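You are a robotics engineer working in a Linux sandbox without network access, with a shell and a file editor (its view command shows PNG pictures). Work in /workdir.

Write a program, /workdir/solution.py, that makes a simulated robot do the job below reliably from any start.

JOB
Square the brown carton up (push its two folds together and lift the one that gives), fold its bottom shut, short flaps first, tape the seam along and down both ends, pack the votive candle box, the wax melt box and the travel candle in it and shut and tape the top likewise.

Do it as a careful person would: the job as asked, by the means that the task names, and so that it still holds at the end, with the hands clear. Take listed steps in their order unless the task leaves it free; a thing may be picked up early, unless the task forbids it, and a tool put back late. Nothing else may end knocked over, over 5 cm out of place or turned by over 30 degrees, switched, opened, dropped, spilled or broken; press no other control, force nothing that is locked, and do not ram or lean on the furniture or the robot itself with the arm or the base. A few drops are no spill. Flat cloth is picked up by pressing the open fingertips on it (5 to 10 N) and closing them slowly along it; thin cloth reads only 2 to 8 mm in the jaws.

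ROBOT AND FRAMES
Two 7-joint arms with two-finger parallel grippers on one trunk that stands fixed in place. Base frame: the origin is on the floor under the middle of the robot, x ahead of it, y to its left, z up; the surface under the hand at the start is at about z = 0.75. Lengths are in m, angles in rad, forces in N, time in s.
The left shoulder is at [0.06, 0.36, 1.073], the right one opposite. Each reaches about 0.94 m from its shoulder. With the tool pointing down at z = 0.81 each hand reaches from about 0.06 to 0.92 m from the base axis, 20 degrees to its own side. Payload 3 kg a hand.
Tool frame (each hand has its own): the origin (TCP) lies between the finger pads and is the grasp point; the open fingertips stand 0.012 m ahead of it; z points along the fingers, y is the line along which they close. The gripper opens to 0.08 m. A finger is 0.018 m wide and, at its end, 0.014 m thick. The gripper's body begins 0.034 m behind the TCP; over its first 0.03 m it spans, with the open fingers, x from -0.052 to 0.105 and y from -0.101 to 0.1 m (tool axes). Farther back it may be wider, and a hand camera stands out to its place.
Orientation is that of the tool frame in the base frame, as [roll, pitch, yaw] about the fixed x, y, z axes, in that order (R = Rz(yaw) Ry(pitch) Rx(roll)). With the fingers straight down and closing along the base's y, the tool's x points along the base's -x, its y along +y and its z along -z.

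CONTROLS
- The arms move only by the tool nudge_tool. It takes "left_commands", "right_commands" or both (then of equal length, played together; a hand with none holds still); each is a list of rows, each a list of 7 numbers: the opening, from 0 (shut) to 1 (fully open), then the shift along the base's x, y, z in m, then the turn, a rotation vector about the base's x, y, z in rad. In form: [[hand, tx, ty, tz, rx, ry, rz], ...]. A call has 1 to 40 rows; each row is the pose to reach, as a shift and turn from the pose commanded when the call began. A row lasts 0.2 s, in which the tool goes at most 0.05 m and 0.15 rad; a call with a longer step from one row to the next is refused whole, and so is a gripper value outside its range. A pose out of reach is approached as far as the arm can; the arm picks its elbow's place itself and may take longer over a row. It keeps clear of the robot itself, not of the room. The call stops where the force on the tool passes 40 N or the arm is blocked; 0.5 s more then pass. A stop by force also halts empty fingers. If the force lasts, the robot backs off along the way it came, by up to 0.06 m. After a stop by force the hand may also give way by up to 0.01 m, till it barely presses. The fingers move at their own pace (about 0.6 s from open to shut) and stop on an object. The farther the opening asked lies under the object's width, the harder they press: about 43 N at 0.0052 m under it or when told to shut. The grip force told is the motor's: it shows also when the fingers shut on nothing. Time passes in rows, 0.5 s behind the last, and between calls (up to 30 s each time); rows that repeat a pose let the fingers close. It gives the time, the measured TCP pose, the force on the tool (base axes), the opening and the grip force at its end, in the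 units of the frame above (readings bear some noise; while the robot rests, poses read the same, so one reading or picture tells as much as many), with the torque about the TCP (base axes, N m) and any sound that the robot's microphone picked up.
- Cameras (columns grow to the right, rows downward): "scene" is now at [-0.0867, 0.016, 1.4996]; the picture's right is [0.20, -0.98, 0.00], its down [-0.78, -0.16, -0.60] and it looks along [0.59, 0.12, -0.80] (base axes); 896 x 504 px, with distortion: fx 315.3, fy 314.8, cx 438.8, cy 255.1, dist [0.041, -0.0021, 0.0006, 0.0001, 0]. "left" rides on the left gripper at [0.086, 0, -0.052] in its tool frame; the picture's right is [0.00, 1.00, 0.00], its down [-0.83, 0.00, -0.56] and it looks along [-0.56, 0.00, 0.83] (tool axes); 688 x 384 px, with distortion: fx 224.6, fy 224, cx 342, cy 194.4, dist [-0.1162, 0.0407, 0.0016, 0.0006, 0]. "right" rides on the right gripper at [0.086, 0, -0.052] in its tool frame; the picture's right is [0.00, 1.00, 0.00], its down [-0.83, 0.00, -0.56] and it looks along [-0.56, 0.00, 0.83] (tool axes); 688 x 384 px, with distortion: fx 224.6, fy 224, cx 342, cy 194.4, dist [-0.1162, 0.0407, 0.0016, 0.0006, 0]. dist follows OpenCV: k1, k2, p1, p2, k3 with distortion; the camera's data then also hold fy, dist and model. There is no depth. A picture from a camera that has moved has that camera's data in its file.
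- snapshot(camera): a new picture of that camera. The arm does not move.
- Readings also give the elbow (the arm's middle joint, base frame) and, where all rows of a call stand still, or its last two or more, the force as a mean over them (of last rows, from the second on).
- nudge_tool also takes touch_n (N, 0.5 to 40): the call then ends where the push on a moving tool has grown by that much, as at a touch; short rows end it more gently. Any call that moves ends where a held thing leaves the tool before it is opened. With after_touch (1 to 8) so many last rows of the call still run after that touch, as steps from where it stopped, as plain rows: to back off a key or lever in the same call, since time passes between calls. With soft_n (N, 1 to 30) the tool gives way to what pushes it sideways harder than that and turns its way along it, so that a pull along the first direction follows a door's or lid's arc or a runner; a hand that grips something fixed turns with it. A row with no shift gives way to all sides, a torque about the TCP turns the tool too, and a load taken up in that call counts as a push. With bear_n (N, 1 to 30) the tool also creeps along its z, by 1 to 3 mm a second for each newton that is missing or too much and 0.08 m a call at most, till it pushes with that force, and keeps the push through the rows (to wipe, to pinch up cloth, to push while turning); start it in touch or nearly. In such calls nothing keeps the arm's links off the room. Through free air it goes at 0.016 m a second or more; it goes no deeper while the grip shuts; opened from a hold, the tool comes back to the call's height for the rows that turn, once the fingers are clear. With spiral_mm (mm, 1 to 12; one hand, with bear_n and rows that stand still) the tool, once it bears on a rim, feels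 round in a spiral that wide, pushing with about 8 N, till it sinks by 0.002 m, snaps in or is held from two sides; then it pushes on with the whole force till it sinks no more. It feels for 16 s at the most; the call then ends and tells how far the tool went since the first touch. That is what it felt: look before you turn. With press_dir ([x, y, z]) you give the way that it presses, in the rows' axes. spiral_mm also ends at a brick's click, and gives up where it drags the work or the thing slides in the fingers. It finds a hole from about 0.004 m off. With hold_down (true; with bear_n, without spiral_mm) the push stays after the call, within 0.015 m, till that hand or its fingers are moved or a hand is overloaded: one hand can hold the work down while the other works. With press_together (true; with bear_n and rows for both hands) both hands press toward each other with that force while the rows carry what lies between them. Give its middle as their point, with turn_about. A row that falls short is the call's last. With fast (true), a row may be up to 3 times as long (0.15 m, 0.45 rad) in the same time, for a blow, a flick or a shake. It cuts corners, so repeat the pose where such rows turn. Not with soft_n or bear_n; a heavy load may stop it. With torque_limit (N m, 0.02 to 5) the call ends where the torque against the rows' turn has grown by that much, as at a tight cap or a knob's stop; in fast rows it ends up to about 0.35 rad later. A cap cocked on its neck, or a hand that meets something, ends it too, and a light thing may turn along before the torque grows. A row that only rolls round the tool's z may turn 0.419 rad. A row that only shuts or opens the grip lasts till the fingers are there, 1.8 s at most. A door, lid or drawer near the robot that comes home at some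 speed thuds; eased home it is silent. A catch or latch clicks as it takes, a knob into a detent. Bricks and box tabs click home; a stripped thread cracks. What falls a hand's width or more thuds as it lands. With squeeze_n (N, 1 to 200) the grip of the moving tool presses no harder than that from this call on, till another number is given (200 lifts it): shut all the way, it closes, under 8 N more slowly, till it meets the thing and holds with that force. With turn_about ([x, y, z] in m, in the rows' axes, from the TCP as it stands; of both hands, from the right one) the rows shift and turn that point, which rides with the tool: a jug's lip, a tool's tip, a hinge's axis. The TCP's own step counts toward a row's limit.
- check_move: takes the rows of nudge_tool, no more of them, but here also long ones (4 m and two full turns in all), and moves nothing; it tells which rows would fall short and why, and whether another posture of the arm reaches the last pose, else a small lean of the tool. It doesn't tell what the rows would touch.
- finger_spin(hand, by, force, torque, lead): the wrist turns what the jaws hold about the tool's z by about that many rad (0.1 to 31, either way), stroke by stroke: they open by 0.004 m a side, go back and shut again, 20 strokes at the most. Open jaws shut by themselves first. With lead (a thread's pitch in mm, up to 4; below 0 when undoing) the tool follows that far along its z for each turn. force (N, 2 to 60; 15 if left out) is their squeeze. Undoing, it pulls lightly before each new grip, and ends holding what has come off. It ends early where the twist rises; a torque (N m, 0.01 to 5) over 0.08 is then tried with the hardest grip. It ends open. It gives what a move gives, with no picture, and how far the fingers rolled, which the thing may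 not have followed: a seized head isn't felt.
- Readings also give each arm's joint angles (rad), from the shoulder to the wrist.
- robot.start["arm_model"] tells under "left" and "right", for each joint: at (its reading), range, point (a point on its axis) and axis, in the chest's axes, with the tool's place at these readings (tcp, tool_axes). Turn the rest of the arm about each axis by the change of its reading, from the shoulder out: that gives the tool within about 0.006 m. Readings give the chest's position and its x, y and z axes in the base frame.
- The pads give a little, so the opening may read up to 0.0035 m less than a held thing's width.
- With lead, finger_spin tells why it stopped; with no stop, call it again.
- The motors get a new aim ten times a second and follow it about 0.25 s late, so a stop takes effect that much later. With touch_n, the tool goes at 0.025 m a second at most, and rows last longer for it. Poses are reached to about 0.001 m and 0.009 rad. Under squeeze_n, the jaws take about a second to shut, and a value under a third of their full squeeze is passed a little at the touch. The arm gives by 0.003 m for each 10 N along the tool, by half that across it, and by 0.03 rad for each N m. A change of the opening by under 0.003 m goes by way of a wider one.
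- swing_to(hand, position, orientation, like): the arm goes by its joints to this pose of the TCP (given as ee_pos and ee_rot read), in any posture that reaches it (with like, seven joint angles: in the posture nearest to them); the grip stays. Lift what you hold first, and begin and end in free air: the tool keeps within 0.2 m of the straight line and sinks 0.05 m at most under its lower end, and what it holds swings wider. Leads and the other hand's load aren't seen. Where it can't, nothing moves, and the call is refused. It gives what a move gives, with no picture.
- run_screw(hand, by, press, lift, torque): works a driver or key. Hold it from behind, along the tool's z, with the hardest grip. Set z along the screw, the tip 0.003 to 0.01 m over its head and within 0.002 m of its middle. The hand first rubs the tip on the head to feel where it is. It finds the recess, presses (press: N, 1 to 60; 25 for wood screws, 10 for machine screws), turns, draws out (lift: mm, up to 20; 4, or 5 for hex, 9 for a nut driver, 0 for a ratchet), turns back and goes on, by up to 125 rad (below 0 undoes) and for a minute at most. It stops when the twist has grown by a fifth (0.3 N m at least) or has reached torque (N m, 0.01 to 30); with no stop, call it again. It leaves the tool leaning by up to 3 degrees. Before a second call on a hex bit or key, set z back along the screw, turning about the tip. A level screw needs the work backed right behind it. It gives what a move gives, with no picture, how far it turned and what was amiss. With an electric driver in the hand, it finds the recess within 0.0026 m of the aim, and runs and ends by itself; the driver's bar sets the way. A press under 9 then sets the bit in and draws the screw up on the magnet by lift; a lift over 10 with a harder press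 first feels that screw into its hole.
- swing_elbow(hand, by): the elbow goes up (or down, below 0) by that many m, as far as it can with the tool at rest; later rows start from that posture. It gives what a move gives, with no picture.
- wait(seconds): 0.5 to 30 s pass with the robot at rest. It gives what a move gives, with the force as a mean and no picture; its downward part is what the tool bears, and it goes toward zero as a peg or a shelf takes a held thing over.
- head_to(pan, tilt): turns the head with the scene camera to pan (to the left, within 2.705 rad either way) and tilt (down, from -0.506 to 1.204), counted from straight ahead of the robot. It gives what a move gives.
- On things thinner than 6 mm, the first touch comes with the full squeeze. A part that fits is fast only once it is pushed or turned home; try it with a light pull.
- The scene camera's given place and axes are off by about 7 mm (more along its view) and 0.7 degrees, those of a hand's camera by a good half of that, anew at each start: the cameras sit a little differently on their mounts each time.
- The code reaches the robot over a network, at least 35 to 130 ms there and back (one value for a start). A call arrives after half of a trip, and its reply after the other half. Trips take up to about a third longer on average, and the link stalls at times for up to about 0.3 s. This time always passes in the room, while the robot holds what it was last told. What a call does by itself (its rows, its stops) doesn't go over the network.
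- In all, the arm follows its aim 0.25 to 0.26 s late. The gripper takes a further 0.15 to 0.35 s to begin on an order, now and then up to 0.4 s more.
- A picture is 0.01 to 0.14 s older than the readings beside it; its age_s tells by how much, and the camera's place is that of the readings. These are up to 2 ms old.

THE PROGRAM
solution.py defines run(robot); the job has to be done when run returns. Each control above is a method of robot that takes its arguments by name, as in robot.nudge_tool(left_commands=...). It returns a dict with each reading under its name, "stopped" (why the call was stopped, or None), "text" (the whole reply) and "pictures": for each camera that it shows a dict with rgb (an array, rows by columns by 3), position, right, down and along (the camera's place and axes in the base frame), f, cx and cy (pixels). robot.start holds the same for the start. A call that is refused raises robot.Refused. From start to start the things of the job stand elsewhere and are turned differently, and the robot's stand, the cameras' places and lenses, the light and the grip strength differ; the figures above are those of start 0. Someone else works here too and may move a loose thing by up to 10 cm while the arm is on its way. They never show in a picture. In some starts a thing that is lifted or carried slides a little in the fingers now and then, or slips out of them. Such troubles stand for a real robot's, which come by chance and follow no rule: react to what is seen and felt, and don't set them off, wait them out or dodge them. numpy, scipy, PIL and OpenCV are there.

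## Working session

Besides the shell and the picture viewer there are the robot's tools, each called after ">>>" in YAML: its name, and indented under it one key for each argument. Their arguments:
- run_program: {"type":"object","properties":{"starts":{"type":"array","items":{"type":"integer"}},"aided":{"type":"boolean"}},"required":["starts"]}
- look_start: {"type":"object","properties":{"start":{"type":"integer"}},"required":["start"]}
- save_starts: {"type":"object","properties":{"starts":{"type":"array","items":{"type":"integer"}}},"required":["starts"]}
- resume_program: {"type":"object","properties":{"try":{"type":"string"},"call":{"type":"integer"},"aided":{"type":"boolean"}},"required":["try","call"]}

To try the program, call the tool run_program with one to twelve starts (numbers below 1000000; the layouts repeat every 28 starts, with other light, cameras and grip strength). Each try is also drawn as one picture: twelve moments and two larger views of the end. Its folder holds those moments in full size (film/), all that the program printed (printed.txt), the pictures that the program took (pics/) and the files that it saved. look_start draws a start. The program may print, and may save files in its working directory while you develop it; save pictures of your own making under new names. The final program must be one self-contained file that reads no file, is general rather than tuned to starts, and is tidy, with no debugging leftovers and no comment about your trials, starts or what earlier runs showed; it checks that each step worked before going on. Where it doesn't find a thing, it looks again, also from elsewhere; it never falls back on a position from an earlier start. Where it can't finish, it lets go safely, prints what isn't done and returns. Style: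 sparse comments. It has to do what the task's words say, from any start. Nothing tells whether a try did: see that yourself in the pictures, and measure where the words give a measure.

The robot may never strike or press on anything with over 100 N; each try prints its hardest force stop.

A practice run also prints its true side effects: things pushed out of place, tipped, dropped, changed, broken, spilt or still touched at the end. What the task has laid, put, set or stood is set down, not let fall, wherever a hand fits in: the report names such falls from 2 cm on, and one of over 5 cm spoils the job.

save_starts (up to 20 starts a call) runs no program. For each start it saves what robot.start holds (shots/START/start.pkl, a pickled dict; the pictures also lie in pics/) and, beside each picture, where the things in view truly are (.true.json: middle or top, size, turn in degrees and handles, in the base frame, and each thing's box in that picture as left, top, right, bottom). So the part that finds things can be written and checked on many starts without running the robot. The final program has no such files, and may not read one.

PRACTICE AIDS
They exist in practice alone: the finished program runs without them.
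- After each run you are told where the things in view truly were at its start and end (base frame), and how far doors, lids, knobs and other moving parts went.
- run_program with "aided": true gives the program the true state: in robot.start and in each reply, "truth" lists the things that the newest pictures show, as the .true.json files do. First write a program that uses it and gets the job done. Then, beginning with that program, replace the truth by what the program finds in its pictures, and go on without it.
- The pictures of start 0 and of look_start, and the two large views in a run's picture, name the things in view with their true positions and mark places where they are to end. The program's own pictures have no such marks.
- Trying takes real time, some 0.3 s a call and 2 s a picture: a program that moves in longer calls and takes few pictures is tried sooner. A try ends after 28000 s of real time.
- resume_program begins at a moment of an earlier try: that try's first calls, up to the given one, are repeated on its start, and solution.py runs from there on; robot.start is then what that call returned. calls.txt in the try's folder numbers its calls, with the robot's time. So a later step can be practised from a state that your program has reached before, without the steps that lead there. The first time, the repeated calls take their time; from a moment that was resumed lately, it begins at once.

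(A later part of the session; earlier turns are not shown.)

```bash
cd /workdir && cat src/h_eyes.py src/e_things.py
```

```text
STANCE_SIZES = {'flat': (0.1185, FOLD, 0.013), 'tube': (0.1185, 0.104, 0.148), 'inverted': (0.106, 0.076, 0.238),
                'side': (0.1185, 0.076, 0.207), 'upright': (0.106, 0.076, 0.17)}


def carton_block(sight):
    x, y, z = STANCE_SIZES[sight.stance]
    if sight.stance in RIM:
        y = max(y, HALF_WIDE - FLAP * np.sin(min(sight.flaps[:2]) * DEG))
        z -= FLAP * (1 - np.cos(np.clip(min(sight.flaps), 0, 90) * DEG))
    return Block(sight.frame, both(x), both(y), (0, z))


class Eyes:
    """Keeps track of where the things are, and tells the rig what stands in the room."""

    def __init__(self, rig):
        self.rig, self.cameras = rig, {name: Camera(name) for name in ('scene', *SIDES)}
        self.models = {'tape gun': GUN, **{name: goods_model(name) for name in GOODS}}
        self.at, self.views, self.leaflets, self.panels = {}, [], [], []
        self.table = self.places = self.sight = self.carton = self.alarm = None

    def view(self, name, picture=None, loads=True):
        rig, balls = self.rig, []
        for side in SIDES:
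            at, radius = rig.body(Way(side, None, rig.width(side) / 0.08, None, rig.load[side] * loads), rig.joints(side))
            balls += list(zip(at, radius))[(len(LINKS) + len(HAND)) * (side == name):]
        if picture is None:
            reply = rig.robot.snapshot(camera=name)
            note_snap(rig, reply)  # DEV
            picture = reply['pictures'][name]
        return View(self.cameras[name], picture, balls)

    def look(self, *names):
        self.views = [self.view(name) for name in names or self.cameras]
        return self.views

    def look_at(self, f):
        f = Frame(*f.o[:2], np.clip(wrap(f.yaw, np.pi / 2), -0.3, 0.3))
        first, second = sorted(SIDES, key=lambda side: OUT[side] * f.local(self.rig.aimed[side][0])[1])
        for side in first, second:
            with suppress(Unreachable):
                self.rig.enter(look_ways(f, side), (), beside=side == second)
        return self.look()

    def note(self, name, frame):
        self.at[name], self.rig.room[name] = frame, blocks_of(name, frame)
        note_thing(self.rig, name, frame)  # DEV

    def lose(self, name, side):
        """A thing that has left a hand is to be sought under it."""
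        self.at[name] = Frame(*self.rig.aimed[side][0][:2], self.at[name].yaw)

    def note_carton(self, sight, values=()):
        self.sight, self.carton, self.rig.room['carton'] = sight, sight.frame, [carton_block(sight)]
        self.panels = carton_model(sight.stance, sight.flaps).placed([*self.carton.o[:2], self.carton.yaw, *values])
        if sight.stance != 'flat':
            self.panels[:1] = self.panels[0][[[0, 1, 2, 3], [4, 5, 6, 7], [0, 1, 4, 5], [2, 3, 6, 7]]]

    def seek(self, name, views, places):
        """Looks for the gun or one of the goods among some places."""
        model = self.models[name]
        yaws = np.arange(0, 360, 12) if name == 'tape gun' else np.arange(0, 180, 20 if 'box' in name else 180)
        frame, mark = find(views, model, places, yaws * DEG)
        if mark > 0.4:
            fit = Fit(views, [model], [frame])
            note_fit(name, fit, mark)  # DEV
            if fit.found > 0.3 and fit.count > 12:
                return fit.frame

    def find_again(self, name, views):
        """Finds a thing where it was, or near by."""
        last = self.at[name]
        fit = Fit(views, [self.models[name]], [last])
        note_fit(name, fit)  # DEV
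        if fit.found > 0.55 and fit.agree > 0.75 and fit.count > 20:
            return fit.frame
        return self.seek(name, views, grid(last, both(0.14), both(0.14), 0.012))

    def locate(self, name, views=None, sides=SIDES):
        """Finds a thing anew, from other places if need be, and tells how far it is from where it was thought to be."""
        last = self.at.get(name)
        views = views or self.views
        frame = (last and self.find_again(name, views)) or self.seek(name, views, self.places)
        for spot in self.lookouts(last):
            if frame:
                break
            frame = self.seek(name, self.look_over(spot, sides), self.places)
        if not frame:
            raise Failed(f'the {name} is nowhere to be seen')
        self.note(name, frame if not last or name == 'tape gun' else frame.facing(last.yaw, np.pi if 'box' in name else 1e-6))
        return self.at[name].off(last, 0.04) if last else 1.0

    def lookouts(self, last):
        spots = [self.table.moved(x, y) for x, y in ((0.2, -0.2), (0.38, -0.25), (0.2, -0.5), (0.2, -0.8), (0.38, -0.75))]
        return [last] + sorted(spots, key=lambda spot: np.linalg.norm(spot.o - last.o)) if last else spots

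    def look_over(self, spot, sides=SIDES):
        """Pictures of a spot from the hand that reaches it better, and from the head."""
        def ways(side):
            toward = unit((self.rig.arm[side].points[1] - spot.o) * [1, 1, 0])
            return [Way(side, [(spot.o + toward * back + EZ * height, leaning(turn(EZ, by * DEG) @ toward, 0))], self.rig.grip[side])
                    for back, height in ((0.05, 0.3), (0.15, 0.33), (-0.04, 0.33)) for by in (0, 50, -50)]
        free = [side for side in sides[::1 if spot.o[1] > 0 else -1] if not self.rig.load[side]]
        try:
            return self.look(self.rig.enter([way for side in free for way in ways(side)], (), len(sides) < 2).side, 'scene')
        except Unreachable:
            return self.look()

    def note_table(self, views):
        self.table = find_table(views)
        self.places = grid(self.table, (0.02, 0.66), (-1.3, -0.03), 0.015)
        self.leaflets = find_leaflets(views, self.table)
        self.rig.room['walls'] = blocks_of('walls', self.table)
        self.rig.room['leaflets'] = [block for frame in self.leaflets for block in blocks_of('leaflet', frame)]

    def survey(self):
        """Finds the table and all that is on it, and sets the cameras right against each other."""
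        first = [self.view(name, picture) for name, picture in self.rig.robot.start['pictures'].items()]
        self.note_table(first)
        flat, mark = find_flat(first, self.places)
        middle = flat if mark > 0.4 else self.table.moved(0.22, -0.5)
        views = self.look_at(Frame(min(middle.o[0], 0.6), np.clip(middle.o[1], -0.3, 0.15), 0))
        flat, mark = find_flat(views, self.places)
        for spot in self.lookouts(None):
            if mark < 0.4:
                views = views + self.look_over(spot)
                flat, mark = find_flat(views, self.places)
        if mark < 0.4:
            raise Failed('the flat carton is nowhere to be seen')
        found = {name: self.seek(name, views, self.places) or self.seek(name, first, self.places) for name in self.models}
        found = {name: frame for name, frame in found.items() if frame}
        fit = Fit(first + views, [FLAT, *map(self.models.get, found)], [flat, *found.values()], list(self.cameras.values()), (16, 10, 6, 4))
        note_fit('all', fit)  # DEV
        for name, state in zip(found, fit.states[1:]):
            self.note(name, Frame(*state))
        self.note_carton(Sight('flat', fit.frame.moved(yaw=np.pi * (slot_side(views, fit.frame) < 0))))
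        note_box(self.rig, 'flat', self.carton, [])  # DEV
        self.note_table(first + views)
        for name in self.models:
            if name not in found:
                self.locate(name)
        known = [corners_of(block) for name, blocks in self.rig.room.items() if name != 'walls' for block in blocks]
        self.rig.room['clutter'] = find_clutter(first + views, self.table, known)
        note_room(self)  # DEV

    def fit_carton(self, views, guess):
        model = carton_model(guess.stance, guess.flaps)
        fit = Fit(views, [model], [guess.frame])
        if fit.found < (0.6 if model is FLAT else 0.3) or fit.agree < 0.72:
            places = grid(guess.frame, both(0.14), both(0.14), 0.012)
            if model is FLAT:
                starts = [find_flat(views, places)[0].facing(guess.frame.yaw)]
            else:
                starts = [find(views, model, places, [guess.frame.yaw + by * DEG])[0] for by in (0, -20, 20, -45, 45)]
            fit = max([fit] + [Fit(views, [model], [start]) for start in starts], key=lambda fit: fit.count)
        note_fit(guess.stance, fit)  # DEV
        return fit

    def see_carton(self, guesses, misses=0):
        """Finds the carton anew, as the one of the guesses that fits best, and notices what else has been moved."""
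        self.rig.room['carton'] = [carton_block(guess) for guess in guesses]
        views = self.look_at(guesses[0].frame.moved(*0.06 * bool(misses) * vec(-np.sin(2 * misses), np.cos(2 * misses))))
        fit, guess = max(((self.fit_carton(views, guess), guess) for guess in guesses), key=lambda pair: pair[0].count * pair[0].agree)
        if fit.found < 0.25 or fit.agree < 0.6:
            raise Failed('the carton does not stand as it should')
        self.note_carton(Sight(guess.stance, fit.frame, tuple(fit.values[1:5] / DEG) or guess.flaps), fit.values)
        note_box(self.rig, guess.stance, self.carton, fit.values)  # DEV
        for name, model in self.models.items():
            last = self.at.get(name)
            if name in self.rig.room and vacant(views, model.placed([*last.o[:2], last.yaw]), 0.003) > 0.4:
                self.locate(name, views)

    def see_shut(self, guesses):
        """Measures the carton while the left hand holds it shut."""
        views = self.look('scene', 'right')
        fits = [Fit(views, [carton_model(guess.stance, guess.flaps)], [guess.frame]) for guess in guesses]
        for fit in fits: note_fit('shut', fit); print('   ', fit.frame, fit.doubt, (fit.values[:5] / DEG).round())  # DEV
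        if max(fit.count for fit in fits) > 1.2 * fits[0].count + 10:
            raise Failed('the flaps are not shut')
        if fits[0].agree > 0.7 and fits[0].doubt[:2].max() < 0.002:
            self.note_carton(guesses[0]._replace(frame=fits[0].frame), fits[0].values)
        else:
            self.note_carton(guesses[0])
        note_box(self.rig, guesses[0].stance, self.carton, fits[0].values)  # DEV

    def check_carton(self, *cameras):
        """A last look before the hands close in; it sounds the alarm once for each place."""
        if not (self.alarm and self.alarm.off(self.carton) < 0.006):
            share = vacant(self.look('scene', *cameras), self.panels, 0.006)
            print(f'  vacant {share:.3f}')  # DEV
            if share > 0.03:
                self.alarm = self.carton
                raise Failed('the carton has been moved')

    def see_tape(self):
        """Tells if tape lies along the seam and down both ends, as far as the hands can look."""
        f, top = self.carton, RIM[self.sight.stance] + CARD / 2
        seam = [tape_shade(self.views, f, x, top) for x in np.linspace(-0.09, 0.09, 7)]
        tails = []
        for end in 1, -1:
            with suppress(Unreachable):
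                views = self.look(self.rig.enter(end_look_ways(f, top, end), ()).side)
                tails += [tape_shade(views, f, end * (HALF_LONG + CARD / 2), top - down) for down in (0.015, 0.03)]
                print('  tail', np.round([tape_shade(views, f, end * (HALF_LONG + CARD / 2), top - down) for down in np.arange(0.01, 0.08, 0.005)], 1))  # DEV
        print('  tape', np.round(seam, 2), np.round(tails, 2))  # DEV
        return min(seam + tails) > 0.2

    def gun_in_hand(self):
        """How deep the gun lies between the pads and how it is turned there; None if the hand's camera cannot tell."""
        view, tool = self.view('right', loads=False), self.rig.pose('right')
        fit = max((Fit([view], [held_gun_model(tool, pivot * DEG)], [HOME], reaches=(24, 12, 6, 4)) for pivot in (0, 7, -5)), key=lambda fit: fit.count)
        print('  held', (fit.values[:3] * 1000).round(1), (fit.values[3:] / DEG).round(1), fit.count, round(fit.agree, 2))  # DEV
        return fit.values[2:4] if fit.count > 45 and fit.agree > 0.65 else None


def box(xs, ys, zs):
    return np.array([(x, y, z) for x in xs for y in ys for z in zs], float)


def drum(x, y, radius, zs):
    return np.array([(x + radius * np.cos(a), y + radius * np.sin(a), z) for a in np.arange(20) * np.pi / 10 for z in zs])


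def flat_parts():
    """The flat carton's walls and flaps; the fold that stays is at +y, the bottom flaps are at -x."""
    def panel(half, *ends):
        return np.vstack([box(both(half), (y,), (z - CARD / 2, z + CARD / 2)) for y, z in ends])
    return [part for long, short, end in ((0.048, 0.048, FOLD), (0.1183, 0.1145, FOLD - 0.003)) for part in (
        panel(long, (end, 0.002), (-0.03, 0.002)), panel(short, (-0.03, 0.002), (-end, 0.002)),
        panel(short, (end, 0.006), (0.03, 0.0105)), panel(long, (0.03, 0.0105), (-end, 0.0105)))]


def gun_parts(butt=-0.1225):
    """The red handle and hub of the tape gun lying on its side, from the place where it is held."""
    section = [(y * (0.0065 + 0.0045 * np.cos(a)), GUN_MIDDLE + z * (0.0103 + 0.0045 * np.sin(a)))
               for y in (-1, 1) for z in (-1, 1) for a in (0, np.pi / 4, np.pi / 2)]
    return [np.array([(x, y, z) for x in (butt, 0.0047) for y, z in section]), drum(0.0646, 0.0266, 0.0383, (0.053,))]


# How the carton may stand: the turn from upright, and whether the lower flaps are shut.
STANCES = {'tube': (turn(EY, -np.pi / 2) @ turn(EZ, np.pi / 2), False), 'inverted': (np.eye(3), False),
           'side': (turn(EY, np.pi / 2), True), 'upright': (np.eye(3), True)}


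def carton_parts(stance, shear, *angles):
    """The squared carton: its walls and its upper flaps (left, right, far, near), then the lower ones."""
    R, shut = STANCES[stance]
    parts = [box(both(HALF_LONG + CARD / 2), both(HALF_WIDE + CARD / 2), (-TALL / 2 - shut * CARD / 2, TALL / 2 - CARD / 2))]
    hinges = [(EY, HALF_WIDE, 0.099, TALL / 2), (-EY, HALF_WIDE, 0.099, TALL / 2),
              (EX, HALF_LONG, 0.067, TALL / 2 - CARD), (-EX, HALF_LONG, 0.067, TALL / 2 - CARD)]
    for k, angle in enumerate(angles):
        (out, half, width, height), up = hinges[k % 4], EZ if k < 4 else -EZ
        axes = [up * np.cos(angle) - out * np.sin(angle), np.cross(up, out), up * np.sin(angle) + out * np.cos(angle)]
        parts.append(out * half + up * height + box((0, FLAP), both(width), both(CARD / 2)) @ axes)
    parts = [(part + np.outer(part[:, 1], EX * np.tan(shear))) @ R.T for part in parts]
    lift = {'tube': HALF_WIDE + CARD / 2, 'side': HALF_LONG + CARD / 2}.get(stance, RIM.get(stance, 0) - TALL / 2)
    return [part + EZ * lift for part in parts]


def carton_model(stance, flaps):
    if stance == 'flat':
        return FLAT
    lower = [] if STANCES[stance][1] else [0] * 4
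    values, spread = [0, *flaps] + lower, [3, 8, 8, 8, 8] + [2] * len(lower)
    return Model(lambda *v: carton_parts(stance, *v), 'carton', 'table', np.multiply(values, DEG), np.multiply(spread, DEG))


FLAT = Model(flat_parts, 'card', 'table')
GUN = Model(gun_parts, 'red')
GOODS = {'votive candle box': ('green', (0.09, 0.046, 0.04)), 'wax melt box': ('purple', (0.085, 0.05, 0.028)),
         'travel candle': ('blue', (0.056, 0.056, 0.04))}


def held_gun_model(tool, pivot):
    """The gun's handle before the hand's camera: where the hand is on it (x, y, z) and how it is turned there (y, z)."""
    def parts(x, y, z, pitch, yaw):
        R = tool[1] @ DOWN @ turn(vec(0, -pitch, -yaw))
        return [tool[0] - HOME.o + (gun_parts(-0.075)[0] - vec(x, y, GUN_MIDDLE + z)) @ R.T]
    model = Model(parts, 'red', None, (0, 0, 0, pivot, 0), (0.006, 0.003, 0.003, 0.15, 0.02))
    model.play = (1e-6,) * 3
    return model


def goods_model(name):
    colour, (long, wide, tall) = GOODS[name]
    return Model(lambda: [drum(0, 0, wide / 2, (0, tall)) if long == wide else box(both(long / 2), both(wide / 2), (0, tall))], colour)


def find_table(views):
    """The table's front left corner, with x along its depth."""
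    cells = grid(Frame(0, 0, 0), (0.1, 1.4), (-0.9, 1.0), 0.005)
    seen = np.array([view.shows('table', cells) for view in views])
    green = ((seen > 0).sum(0) > 0.4 * np.abs(seen).sum(0)).reshape(-1, len(np.unique(cells[:, 0])))
    green = cells[ndimage.binary_opening(green, iterations=3).ravel()]
    if len(green) < 3000:
        raise Failed('the table is not in view')

    def sharpness(yaw):
        depth = green @ turn(EZ, yaw)[:, 0]
        return np.maximum(0, 0.03 - np.abs(depth - np.percentile(depth, 0.1))).sum()

    yaw = max(np.arange(-65, 65, 0.5) * DEG, key=sharpness)
    local = green @ turn(EZ, yaw)
    return Frame(*(turn(EZ, yaw) @ vec(np.percentile(local[:, 0], 0.3) - 0.002, np.percentile(local[:, 1], 99.9) + 0.005, 0))[:2], yaw)


def find_leaflets(views, table):
    """The standing leaflets, by the middle of their front foot."""
    ys = np.linspace(-0.2, 0.2, 14)
    face = np.array([(0.364 * z, y, z) for y in ys for z in (0.006, 0.012)] + [(0.364 * z, y, z) for y in both(0.203) for z in (0.03, 0.06, 0.09)])
    around = np.array([(-0.01, y, 0) for y in ys] + [(x, y, 0) for y in both(0.222) for x in (-0.005, 0.005, 0.015)])
    clues, found = [('white', face, 1), ('white', around, -1)], []
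    places, yaws = grid(table, (0.2, 0.66), (-1.5, -0.15), 0.01), table.yaw + np.arange(-16, 17, 2) * DEG
    marks = search(views, clues, places, yaws)
    while marks.max() > 0.33 and len(found) < 3:
        k, i = np.unravel_index(np.argmax(marks), marks.shape)
        rough = Frame(*places[i, :2], yaws[k])
        found.append(best_place(views, clues, grid(rough, both(0.012), both(0.03), 0.003), rough.yaw + np.arange(-3, 4) * DEG)[0])
        found[-1].mark = marks.max()  # DEV
        marks[:, np.abs(rough.local(places)[:, 1]) < 0.4] = 0
    return found


def find_flat(views, places):
    ring = np.array([(x, y, 0) for x in both(0.13) for y in np.linspace(-0.16, 0.16, 8)] + [(x, y, 0) for y in both(0.182) for x in np.linspace(-0.11, 0.11, 6)])
    inner = np.array([(x, y, 0.01) for x in np.linspace(-0.105, 0.105, 6) for y in np.linspace(-0.157, 0.157, 8)])
    return best_place(views, [('card', inner, 1), ('card', ring, -0.5)], places, np.arange(-90, 90, 6) * DEG)


def slot_side(views, frame):
    """Positive if the dark slots between the flaps lie toward the frame's +y."""
    def darkest(view, y):
        points = np.array([[frame.at(x, y + dy, 0.011) for x in (-0.1, -0.085, -0.07, 0.07, 0.085, 0.1)] for dy in np.linspace(-0.012, 0.012, 17)])
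        at = view.project(points)[0]
        light = view.pick(view.tone[..., 2], at)
        return ((np.median(light, 0) - light.min(0)) * view.pick(view.clear, at).all(0)).mean()
    return sum(darkest(view, 0.03) - darkest(view, -0.03) for view in views)


def tape_shade(views, frame, x, z):
    """How much more orange the middle of the carton is than its sides, at a place along the seam."""
    def orange(view, ys):
        return np.median(view.pick(view.tone, view.project(np.array([frame.at(x, y, z) for y in ys]))[0]) @ (1, -1, 0))
    return max(min(orange(view, side * vec(0.003, 0.006, 0.009)) - orange(view, side * vec(0.042, 0.05, 0.058)) for side in (1, -1)) for view in views)


def find(views, model, places, yaws):
    return best_place(views, [(model.inside, model.sample(), 1)], places, yaws)


def find_clutter(views, table, known):
    """Blocks over the parts of the table that something covers which is none of the known parts."""
    step, xs, ys = 0.01, (0.02, 0.68), (-1.5, -0.03)
    cells = grid(table, xs, ys, step)
    free, covered = np.zeros(len(cells), bool), np.zeros(len(cells), bool)
    for view in views:
        seen, explained = view.shows('table', cells), view.cover(known)
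        free |= seen > 0
        covered |= (seen < 0) & (view.pick(cv2.dilate(explained, np.ones((11, 11))), view.project(cells)[0]) == 0)
    taken = (covered & ~free).reshape(-1, int(round((xs[1] - xs[0]) / step)) + 1)
    labels = ndimage.label(ndimage.binary_opening(taken, np.ones((4, 4))))[0]
    return [Block(table, xs[0] + step * vec(cols.start - 1, cols.stop), ys[0] + step * vec(rows.start - 1, rows.stop), (0, 0.12))
            for rows, cols in ndimage.find_objects(labels)]


def blocks_of(name, frame):
    if name in GOODS:
        long, wide, tall = GOODS[name][1]
        return [Block(frame, both(long / 2), both(wide / 2), (0, tall))]
    if name == 'tape gun':
        return [Block(frame, (-0.127, 0.023), (-0.012, 0.03), (0, 0.045)), Block(frame, (0.011, 0.119), (-0.027, 0.081), (0, 0.056)),
                Block(frame, (0.013, 0.181), (-0.045, 0), (0, 0.058))]
    if name == 'leaflet':
        return [Block(frame, (0, 0.193), both(0.21), (0, 0.265), 0.364)]
    window = [Block(frame, (-1, 1), (-0.082, 1), (0.205, 0.27)), Block(frame, (-1, 0.4), (-0.04, 1), (0.27, 2))]
    return [Block(frame, (-1, 1), (-0.005, 1), (-1, 2)), Block(frame, (0.7, 2), (-3, 1), (-1, 2))] + window


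def corners_of(block):
    low, high = block.middle - block.half, block.middle + block.half
    corners = box(*zip(low, high))
    corners[:, 0] -= np.sign(corners[:, 0] - block.middle[0]) * block.taper * corners[:, 2]
    return block.frame.o + corners @ block.frame.R.T
```

```bash
cd /workdir && cat src/f_moves.py src/i_roll.py
```

```text
def look_ways(f, side):
    return [Way(side, [(f.at(x, OUT[side] * out, height), leaning(OUT[side] * f.y, lean * DEG))], 1.0)
            for x, out, height, lean in ((-0.03, 0.15, 0.33, 10), (0.02, 0.13, 0.35, 10), (-0.08, 0.2, 0.33, 15), (0.02, 0.09, 0.37, 10))]


def end_look_ways(f, top, end):
    return [Way(side, [(f.at(end * x, 0, top + z), leaning(turn(EZ, by * DEG) @ f.x * end, 0))], 1.0)
            for x, z in ((0.13, 0.07), (0.11, 0.12)) for by in (0, 30, -30, 60, -60) for side in SIDES[::-1]]


def drag_ways(route, side, point):
    """A fingertip presses on a point of the flat carton and takes it along a route of frames."""
    def path(azimuths, lean, camera):
        turns = [leaning(turn(EZ, OUT[side] * azimuth * DEG) @ EX, lean * DEG, camera) for azimuth in np.linspace(*azimuths, len(route))]
        poses = [placed(f.at(*point, 2 * CARD), R, (-0.009 * camera * (lean > 0), 0, TIP)) for f, R in zip(route, turns)]
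        return [raised(poses[0], 0.09)] + poses + [raised(poses[-1], 0.09)]
    hands = [((180, 180), 0, 1), ((100, 100), 0, 1), ((140, 140), 12, 1), ((135, 135), 25, -1), ((135, 135), 40, -1), ((180, 180), 30, -1)]
    return [Way(side, path(*hand), 0.0) for hand in hands]


class Squaring:
    """Poses at the two folds of the flat carton: the left hand backs one, the right hand lifts the other."""

    def __init__(self, f):
        self.f, self.gives, self.long, self.pushed = f, -FOLD - 0.002, 0.204, dict.fromkeys(SIDES, 0.0)

    def left(self, y, z, lean=5 * DEG):
        return self.f.at(0, y, z), leaning(self.f.y, lean)

    def right(self, y, z):
        return placed(self.f.at(0, y, z), turn(self.f.x, 5 * DEG) @ self.f.R @ DOWN, (0, -0.04, TIP))

    def beside(self, side, gap):
        return self.left(FOLD + 0.012 + gap, 0.0145) if side == 'left' else self.right(-FOLD - 0.002 - gap, 0.0095)

    def opening(self, side, angle, lean=5):
        a, push = angle * DEG, np.interp(angle, [15, 25, 45], [1, 0.7, 0.3]) * self.pushed[side]
        stays = self.gives + self.long + 0.14 * np.cos(min(a, np.pi / 4)) - 0.04 * min(angle, 45) / 45
        if side == 'left':
            lean = np.interp(angle, [45, 65], [5, lean]) * DEG
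            out, up = turn(EZ, lean)[:2, :2] @ (0.046, 0.034) + (0, 0.016)  # the corner of the hand's body, which meets the rising wall
            off = max(0.009 + 0.004 * np.sin(a), out - up / np.tan(a) + 0.004 / np.sin(a))
            return self.left(stays + off - push, 0.0137 + 0.009 * np.sin(lean) + 0.002 * min(1, angle / 20), lean)
        under = np.interp(angle, [2, 60, 78], [0.004, 0.006, 0.011])
        return self.right(stays - self.long - 0.14 * np.cos(a) - 0.004 * np.sin(a) + push, 0.008 + 0.14 * np.sin(a) - under)

    def ways(self, side):
        def path(angles, lean):
            poses = [self.beside(side, 0.008)] + [self.opening(side, a, lean) for a in angles]
            return [raised(poses[0], 0.1)] + poses + [raised(poses[-1], 0.1)]
        if side == 'right':
            return [Way(side, path((2, 25, 45, 65, 85, 110, 138), 0), 1.0)]
        return [Way(side, path((2, 25, 45, 65, 85), lean), 0.7, lean, (), (hand_cloud([self.opening('right', 85)]),)) for lean in (5, 15)]

    def tube(self):
        return self.f.moved(0, self.gives + self.long / 2 + 0.14 * np.cos(np.pi / 4) - 0.04)


class Tipping:
    """Both hands clasp the carton and carry it through a quarter turn about the line between them."""

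    KINDS = {  # half width, outline in x and z and the clasped point (from the walls' middle), the hands' first pitch, the turn
        'tube': (0.1035, both(0.1185), both(0.074), (0, 0.025), -32, 90),
        'inverted': (0.074, both(0.1035), (-0.1185, 0.05), (0.02, 0.01), 55, -90),
        'side': (0.074, (-0.05, 0.1185), both(0.1035), (0.022, 0.045), 62, -90)}

    def __init__(self, stance, start, end):
        self.start, self.end = start, end
        self.half, xs, zs, self.grab, self.pitch, self.by = self.KINDS[stance]
        self.corners = box(xs, (0,), zs)

    def pose(self, side, style, share, gap=0.0, lift=0.0):
        f = self.start.toward(self.end, np.clip(2 * share - 0.5, 0, 1))
        angle, out = self.by * share * DEG, OUT[side] * f.y
        height = -(self.corners @ turn(EY, angle).T)[:, 2].min()
        point = f.at(*(turn(EY, angle) @ vec(self.grab[0], 0, self.grab[1]))) + EZ * (height + lift) + out * (self.half + gap)
        return placed(point, turn(f.y, style[0] * DEG + angle) @ leaning(out, style[1] * DEG, -1), (0.009, 0, TIP))

    def carry(self, side, style, gap=0.0):
        return [self.pose(side, style, share, gap, 0.012) for share in np.linspace(0, 1, 11)]

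    def ways(self, side):
        def path(style):
            return ([self.pose(side, style, 0, 0.03, 0.09), self.pose(side, style, 0, 0.012)] + self.carry(side, style)
                    + [self.pose(side, style, 1, 0.012), self.pose(side, style, 1, 0.03, 0.09)])

        def camera_clear(pitch, lean):
            crossing = self.grab + vec(np.sin(pitch * DEG), np.cos(pitch * DEG)) * 0.064 / np.cos(lean * DEG)
            return (crossing > self.corners.max(0)[::2] - 0.006).any()

        styles = [(self.pitch + more, lean) for lean in (52, 44, 60) for more in (0, -12, 12, -24)]
        return [Way(side, path(style), 0.6, style) for style in styles if camera_clear(*style)]


def pinch_ways(carton, end, rim):
    """A hand pinches one of the upright long flaps and carries the carton by it; a quarter turn may go either way round."""
    def path(start, edge, flip):
        def pose(f, z):
            return placed(f.at(0, edge * HALF_WIDE, rim + FLAP + z), f.R @ turn(EZ, flip) @ DOWN)
        carry = [pose(start.toward(end, share), -0.011) for share in np.linspace(0, 1, 7)]
        return [pose(start, 0.03), pose(start, -0.025)] + carry + [pose(end, -0.025), pose(end, 0.03)]
    starts = [f for f in (carton.moved(yaw=np.pi), carton) if abs(wrap(f.yaw - end.yaw)) < 2]
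    return [Way(side, path(start, edge, flip), 0.5) for side in SIDES[::-1] for edge in (-1, 1) for flip in (0, np.pi) for start in starts]


class Flap:
    """One of the upper flaps; angles are in degrees, 0 upright and 90 shut."""

    def __init__(self, f, rim, out, across):
        """out points from the carton's middle to the hinge; across is the place along it, as x and y."""
        long = abs(out @ f.y) > 0.5
        self.out, self.hinge = out, f.at(*across, rim - CARD * (not long)) + out * (HALF_WIDE if long else HALF_LONG)

    def along(self, angle):
        return EZ * np.cos(angle * DEG) - self.out * np.sin(angle * DEG)

    def edge(self, angle, force):
        """Where a fingertip is sent to press down on the free edge with a force."""
        return self.hinge + self.along(angle) * (FLAP + 0.001) + EZ * (CARD / 2 * abs(np.sin(angle * DEG)) - force * GIVE)

    def face(self, angle, R, gap=0.0, side=1, r=0.048):
        """The fingertips on the outer (1) or inner (-1) face; they roll from corner to corner, so that nothing slips."""
        normal = side * self.along(angle - 90)
        corner = -0.009 * np.sign(R[:, 0] @ normal)
        r -= corner * side * np.sign(R[:, 0] @ self.out)
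        return placed(self.hinge + self.along(angle) * r + normal * (CARD / 2 + gap), R, (corner, 0, TIP))


class Folding:
    """Poses for shutting the upper flaps. Pressing on their edges keeps the force on the light carton downward."""

    def __init__(self, f, rim, angles=(0, 0, 0, 0)):
        self.f, self.rim, self.start = f, rim, dict(zip(('left', 'right', 1, -1), angles))

    def short(self, side, end, angle, force=None):
        force = np.interp(angle, [15, 40, 90], [9, 6, 4]) if force is None else force
        flap, beyond = Flap(self.f, self.rim, end * self.f.x, (0, OUT[side] * 0.028)), 0.018 * np.tan(max(0, angle - 90) * DEG)
        return placed(flap.edge(angle, force) + flap.out * 0.004 + EZ * beyond, leaning(OUT[side] * self.f.y, 0))

    def short_ways(self):
        def path(side):
            return [pose for end in (1, -1) for pose in (raised(self.short(side, end, 0), 0.035), self.short(side, end, 0),
                                                         self.short(side, end, 100), raised(self.short(side, end, 60), 0.05))]
        return [Way(side, path(side), 0.0) for side in SIDES]

    def hold(self, lean, lift=0.0):
        at = self.f.at(0, 0.04 - 0.06 * np.tan(lean * DEG), self.rim - 0.005 + lift)
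        return placed(at, leaning(self.f.y, lean * DEG), (0.009 * (lean > 0), 0, TIP))

    def hold_ways(self):
        return [Way('left', [self.hold(lean, 0.1), self.hold(lean)], 1.0, lean) for lean in (0, 10, 18)]

    def right(self, angle, force=None):
        force = np.interp(angle, [15, 45, 90], [11, 7, 16]) if force is None else force
        edge = Flap(self.f, self.rim, -self.f.y, (0.045, 0)).edge(angle, force)
        return placed(edge, leaning(-self.f.y, np.interp(angle, [0, 45], [22, 32]) * DEG))

    def right_face(self, angle, gap=0.0):
        return Flap(self.f, self.rim, -self.f.y, (0.045, 0)).face(angle, leaning(-self.f.y, 35 * DEG), gap, r=0.05)

    def right_ways(self):
        first = self.right(self.start['right'])
        left = hand_cloud(self.left_ways()[0].poses[2:4])
        return [Way('right', [raised(first, 0.035), first, self.right(45), self.right_face(90)], 0.5, None, (), (left,))]

    def left(self, style, angle, force=None):
        force = np.interp(angle, [15, 45, 90], [12, 7, 9]) if force is None else force
        edge = Flap(self.f, self.rim, self.f.y, (style[2], 0)).edge(angle, force) + self.f.y * np.interp(angle, [0, 30, 60, 85], [0.004, 0.0055, 0.0055, 0.001])
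        return placed(edge, leaning(turn(EZ, style[0] * DEG) @ self.f.x, style[1] * DEG), (0.009, 0, TIP))

    def left_ways(self):
        def path(style):
            poses = [self.left(style, angle) for angle in (self.start['left'], 45, 90)]
            return [raised(poses[0], 0.035)] + poses + [raised(poses[-1], 0.04)]
        return [Way('left', path(style), 0.0, style) for style in ((135, 30, -0.06), (120, 30, -0.06), (135, 20, -0.055), (112, 25, -0.06))]

    def pin(self, lift=0.0):
        return placed(self.f.at(0.03, 0.06, self.rim + CARD / 2 + lift), leaning(self.f.y, 45 * DEG), (0.009, 0, TIP))

    def pin_ways(self):
        return [Way('left', [self.pin(0.04), self.pin()], 0.9)]

    def wing(self, side, angle, face, gap=0.0):
        out = OUT[side] * self.f.y
        return Flap(self.f, self.rim, out, (0, 0)).face(angle, leaning(out, (35 if face > 0 else 20) * DEG), gap, face)

    def spread_ways(self, side):
        return [Way(side, [raised(self.wing(side, 0, -1, 0.01), 0.05)] + [self.wing(side, a, -1) for a in (0, -45, -95)], 0.0)]

    def raise_ways(self, side):
        outside = self.wing(side, -55, 1, 0.02)
        return [Way(side, [raised(outside, 0.08), outside, self.wing(side, -25, 1), self.wing(side, 16, 1)], 0.0)]


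def from_window(table, point):
    """The shift that brings a hand at a point out from under the window's sill."""
    return -table.y * np.clip(0.205 + table.local(point)[1], 0, 0.12)


class Carrying:
    """Poses for one of the goods. A shallow grip lets it hang low in the carton, where the hand's body does not fit."""

    PACKED = {'votive candle box': (0.04, 0.009), 'wax melt box': (0.04, 0.049), 'travel candle': (-0.042, 0.009)}  # along, and what is under it
    DEEPEST = 0.053

    def __init__(self, name, table):
        self.name, self.table = name, table
        self.long, self.wide, self.tall = GOODS[name][1]

    def grip(self, f, flip=0.0, lean=0.0, roll=0.0):
        depth = min(0.017 + 0.009 * abs(np.sin(lean * DEG)), self.tall - 0.008)
        return placed(f.at(0, 0, self.tall - depth), f.R @ turn(EZ, flip) @ turn(EY, lean * DEG) @ turn(EX, roll * DEG) @ DOWN)

    def visit(self, f, style, height):
        """From a height down to the grip; near the window the hand comes in under the sill."""
        take, away = self.grip(f, *style), from_window(self.table, f.o)
        return [(take[0] + away + EZ * height, take[1]), (take[0] + away + EZ * 0.05, take[1]), raised(take, 0.04), take]

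    def styles(self, f, leans):
        flips = sorted(np.arange(8) * np.pi / 4 if self.long == self.wide else (0, np.pi), key=lambda flip: abs(wrap(f.yaw + flip)))
        rolls = (0, 7, -7) if self.long != self.wide and self.table.local(f.o)[1] > -0.16 else (0,)
        return [(side, opening, (flip, lean, roll)) for lean in leans for roll in rolls for opening in (1.0, (self.wide + 0.011) / 0.08)
                for side in SIDES[::1 if f.o[1] > 0 else -1] for flip in flips]

    def setting(self, f, style, height):
        return self.visit(f, style[:2], height)

    def packing(self, carton):
        """The hand's body goes across the carton, between the short flaps, with its camera toward the middle."""
        x, floor = self.PACKED[self.name]
        low = self.grip(Frame(*carton.at(x)[:2], carton.yaw + np.pi * (x < 0)))
        return [raised(low, 0.2), raised(low, max(floor, TABLE + self.DEEPEST + TIP - low[0][2]))]

    def ways(self, start, height, leans, onward):
        return [Way(side, self.visit(start, style, 0.1) + self.visit(start, style, height)[2::-1] + onward(style), opening, style)
                for side, opening, style in self.styles(start, leans)]

    def moving_ways(self, start, end, height):
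        return self.ways(start, height, (0, -15, 20, 32, 44), lambda style: self.setting(end, style, height))

    def packing_ways(self, start, carton):
        return self.ways(start, 0.2, (0,), lambda style: self.packing(carton))


def gun_grip(f, tilt=0.0):
    """The hand on the gun, which may be tilted up about its nose."""
    R = f.R @ turn(EY, tilt * DEG)
    return f.at(GUN_NOSE) + R @ vec(-GUN_NOSE, 0, GUN_MIDDLE), R @ DOWN


def gun_lift(f):
    """The nose stays on the table till the gun is so steep that its weight no longer turns it in a weak grip."""
    return [gun_grip(f, tilt) for tilt in arc(0, 33)] + [raised(gun_grip(f, 33), 0.04)]


def gun_ways(f, onward=()):
    """Ways to take the gun; with onward ways, in a posture from which the arm gets to them without a swing."""
    poses = [raised(gun_grip(f), 0.13)] + gun_lift(f)[::7]
    return [Way('right', poses + [raised(poses[-1], 0.16)] + way.poses, 0.7) for way in onward] or [Way('right', poses, 0.7)]


def blade_lead(pitch):
    """How much nearer than the roller the blade comes to the near wall as the gun is tilted."""
    return max(0, 0.024 * np.sin(pitch * DEG) - 0.0075 * np.cos(pitch * DEG) - ROLLER)


class Taping:
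    """Poses of the hand for the gun's roller: up the far end, along the seam and down the near end."""

    TAIL, TOP, CUT = 0.052, 85, 64
    END = HALF_LONG + 0.006 + ROLLER

    def __init__(self, f, rim, held=(0, 0)):
        """held tells how the gun has slid between the pads: toward the fingertips, and round."""
        self.f, self.top, self.held, self.reach = f, rim + CARD / 2, held, 0.168
        self.low = self.top - self.TAIL

    def pose(self, x, z, pitch):
        G = self.f.R @ turn(EY, pitch * DEG) @ turn(EX, np.pi / 2)
        return self.f.at(x, 0, z) + G @ vec(-self.reach, 0.031, self.held[0]), G @ turn(EY, self.held[1]) @ DOWN

    def ways(self):
        def path(far, near):
            end, top = self.END, self.top + ROLLER
            return [self.pose(end + 0.012, top + 0.04, far), self.pose(end + 0.012, self.low, far), self.pose(end, top, far),
                    self.pose(0.02, top, self.TOP), self.pose(-end, top, near + 4), self.pose(-end, self.low, near),
                    self.pose(-end - blade_lead(self.CUT), self.low, self.CUT), self.pose(-end - 0.02, top + 0.04, self.CUT)]
        return [Way('right', path(*style), 0.0, style, [GUN_BALLS]) for style in ((98, 38), (91, 38), (91, 43))]


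def closing_moves(f):
    """The ways for each move that shuts the carton at a frame, the tightest first."""
    low, high = (Folding(f, rim) for rim in sorted(RIM.values()))
    moves = [Taping(f, folding.rim).ways() for folding in (low, high)]
    moves += [[way._replace(poses=way.poses[:5]) for way in Tipping('inverted', f, f).ways(side)] for side in SIDES]
    for folding in (low, high):
        moves += [folding.left_ways(), folding.pin_ways(), folding.short_ways(), folding.hold_ways(), folding.right_ways()]
    return moves + [ways(side) for ways in (low.spread_ways, low.raise_ways) for side in SIDES]


def turning_moves(site, f):
    """The ways for each move that takes the carton from the work site, turns it over at a frame and brings it back."""
    moves = [tipping.ways(side) for tipping in (Tipping('side', f, f), Tipping('inverted', site, f)) for side in SIDES]
    return moves + [pinch_ways(f.moved(yaw=np.pi / 2), site, RIM['inverted'])] + [pinch_ways(f, site, RIM['upright'])] * (f is not site)


class Rolling:
    """Guides the gun's roller over the carton by feel. Tape sticks only where it is pressed firmly, and on the end walls
    that pries a weak grip open; so there the hand is twisted about its grip, which leaves the gun where it is."""

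    UP, ON = vec(0, 1), vec(-1, 0)

    def __init__(self, rig, moves, far, near):
        rig.wait()
        self.rig, self.moves, self.near = rig, moves, near
        self.at, self.pitch, self.twist = vec(moves.END + 0.012, moves.top + 0.05), far, 0.0
        self.rest, self.width, rig.heard = self.load(), rig.width('right'), ''

    def go(self, by=0.0, pitch=None, step=0.004):
        self.at, self.pitch = self.at + by, pitch or self.pitch
        p, R = self.moves.pose(*self.at, self.pitch)
        self.rig.go({'right': [(p, turn(self.moves.f.y, self.twist * DEG) @ R)]}, step, 12 * step)
        self.note()  # DEV

    def note(self):  # DEV
        if FINE[0]: state(self.rig, f'   {(self.at * 1000).round(1)} p{self.pitch:.0f} tw{self.twist:.1f} N{self.felt(self.ON):.1f},{self.felt(-self.UP):.1f} w{(self.rig.width("right") - self.width) * 1000:.1f} r{self.rig.heard.count("rip")}')  # DEV

    def load(self):
        """Force along the seam, force upward and torque, less the torque of the gun's weight."""
        f, pitch = self.moves.f, self.pitch * DEG
        return vec(*self.rig.force('right') @ f.R[:, ::2], self.rig.torque('right') @ f.y - 0.21 * np.cos(pitch) - 0.09 * np.sin(pitch))

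    def felt(self, way):
        """How hard the roller presses one way; the torque is the finer reading."""
        x, z = (self.moves.f.o - self.moves.pose(0, 0, self.pitch)[0]) @ self.moves.f.R[:, ::2]
        return -way @ np.linalg.lstsq([[1, 0], [0, 1], [20 * z, -20 * x]], (self.load() - self.rest) * (1, 1, 20), rcond=None)[0]

    def meet(self, way, force, give):
        for _ in range(14):
            missing = force - self.felt(way)
            if missing < 0.2 * force:
                return
            self.go(way * min(missing * give, 0.003))
        raise Failed('the roller did not meet the carton')

    def wring(self, way, force):
        while self.felt(way) < force and abs(self.twist) < 17:
            self.twist -= way[0] * (2.0 if self.rig.width('right') > self.width + 0.0004 else 1.0)
            self.go()

    def roll_on_wall(self, way, force, height):
        self.meet(way, 2.0, 0.0013)
        self.wring(way, force)
        for rise in np.diff(np.linspace(self.at[1], height, 6)):
            self.go(self.UP * rise)
            self.wring(way, force)

    def round_edge(self, way, force, aside, mark):
        """Steps one way as far as a mark, and aside wherever the edge stands against that."""
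        for _ in range(40):
            if self.felt(way) > force:
                self.go(aside * 0.002)
            elif (mark - self.at) @ way > 0:
                self.go(way * 0.0025)
            else:
                return
        raise Failed('the roller did not get round the edge')

    def up_far_end(self):
        moves = self.moves
        for force in 4.6, 5.2, 5.7:
            self.go(vec(moves.END + 0.012 - self.at[0], 0))
            self.go(vec(0, moves.low - self.at[1]), step=0.015)
            self.roll_on_wall(self.ON, force, moves.top - 0.002)
            self.twist = 0.0
            self.go()
            if 'rip' in self.rig.heard:
                return self.onto_top()
        raise Failed('the tape did not take')

    def onto_top(self):
        """Where the roller meets the top tells how far the gun has slid out of the hand."""
        self.round_edge(self.ON, 2.2, self.UP, self.at + self.ON * 0.021)
        self.meet(-self.UP, 9.0, 0.0003)
        slid = self.at[1] + 0.0025 - self.moves.top - ROLLER
        self.moves.reach += slid
        self.at += slid * vec(np.cos(self.pitch * DEG), -np.sin(self.pitch * DEG))

    def along(self, *xs):
        for x in xs:
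            self.go(vec(x - self.at[0], 0), np.interp(x, [-0.08, -0.03, 0.05], [self.near, 70, self.moves.TOP]))
            self.go(self.UP * np.clip((self.felt(-self.UP) - 9) * 0.0003, -0.002, 0.003))

    def down_near_end(self):
        top = self.at[1]
        self.round_edge(-self.UP, 3.0, self.ON, self.at - self.UP * 0.02)
        self.roll_on_wall(-self.ON, 5.0, top - ROLLER - self.moves.TAIL)

    def cut(self):
        for pitch in range(47, 70, 3):
            self.go(self.ON * (blade_lead(pitch) - blade_lead(self.pitch)), pitch, 0.005)
            self.wring(-self.ON, 5.0)
            if 'snap' in self.rig.heard:
                self.twist = 0.0
                self.go(self.ON * 0.02, step=0.005)
                return self.go(self.UP * 0.1, step=0.02)
        raise Failed('the tape was not cut')
```

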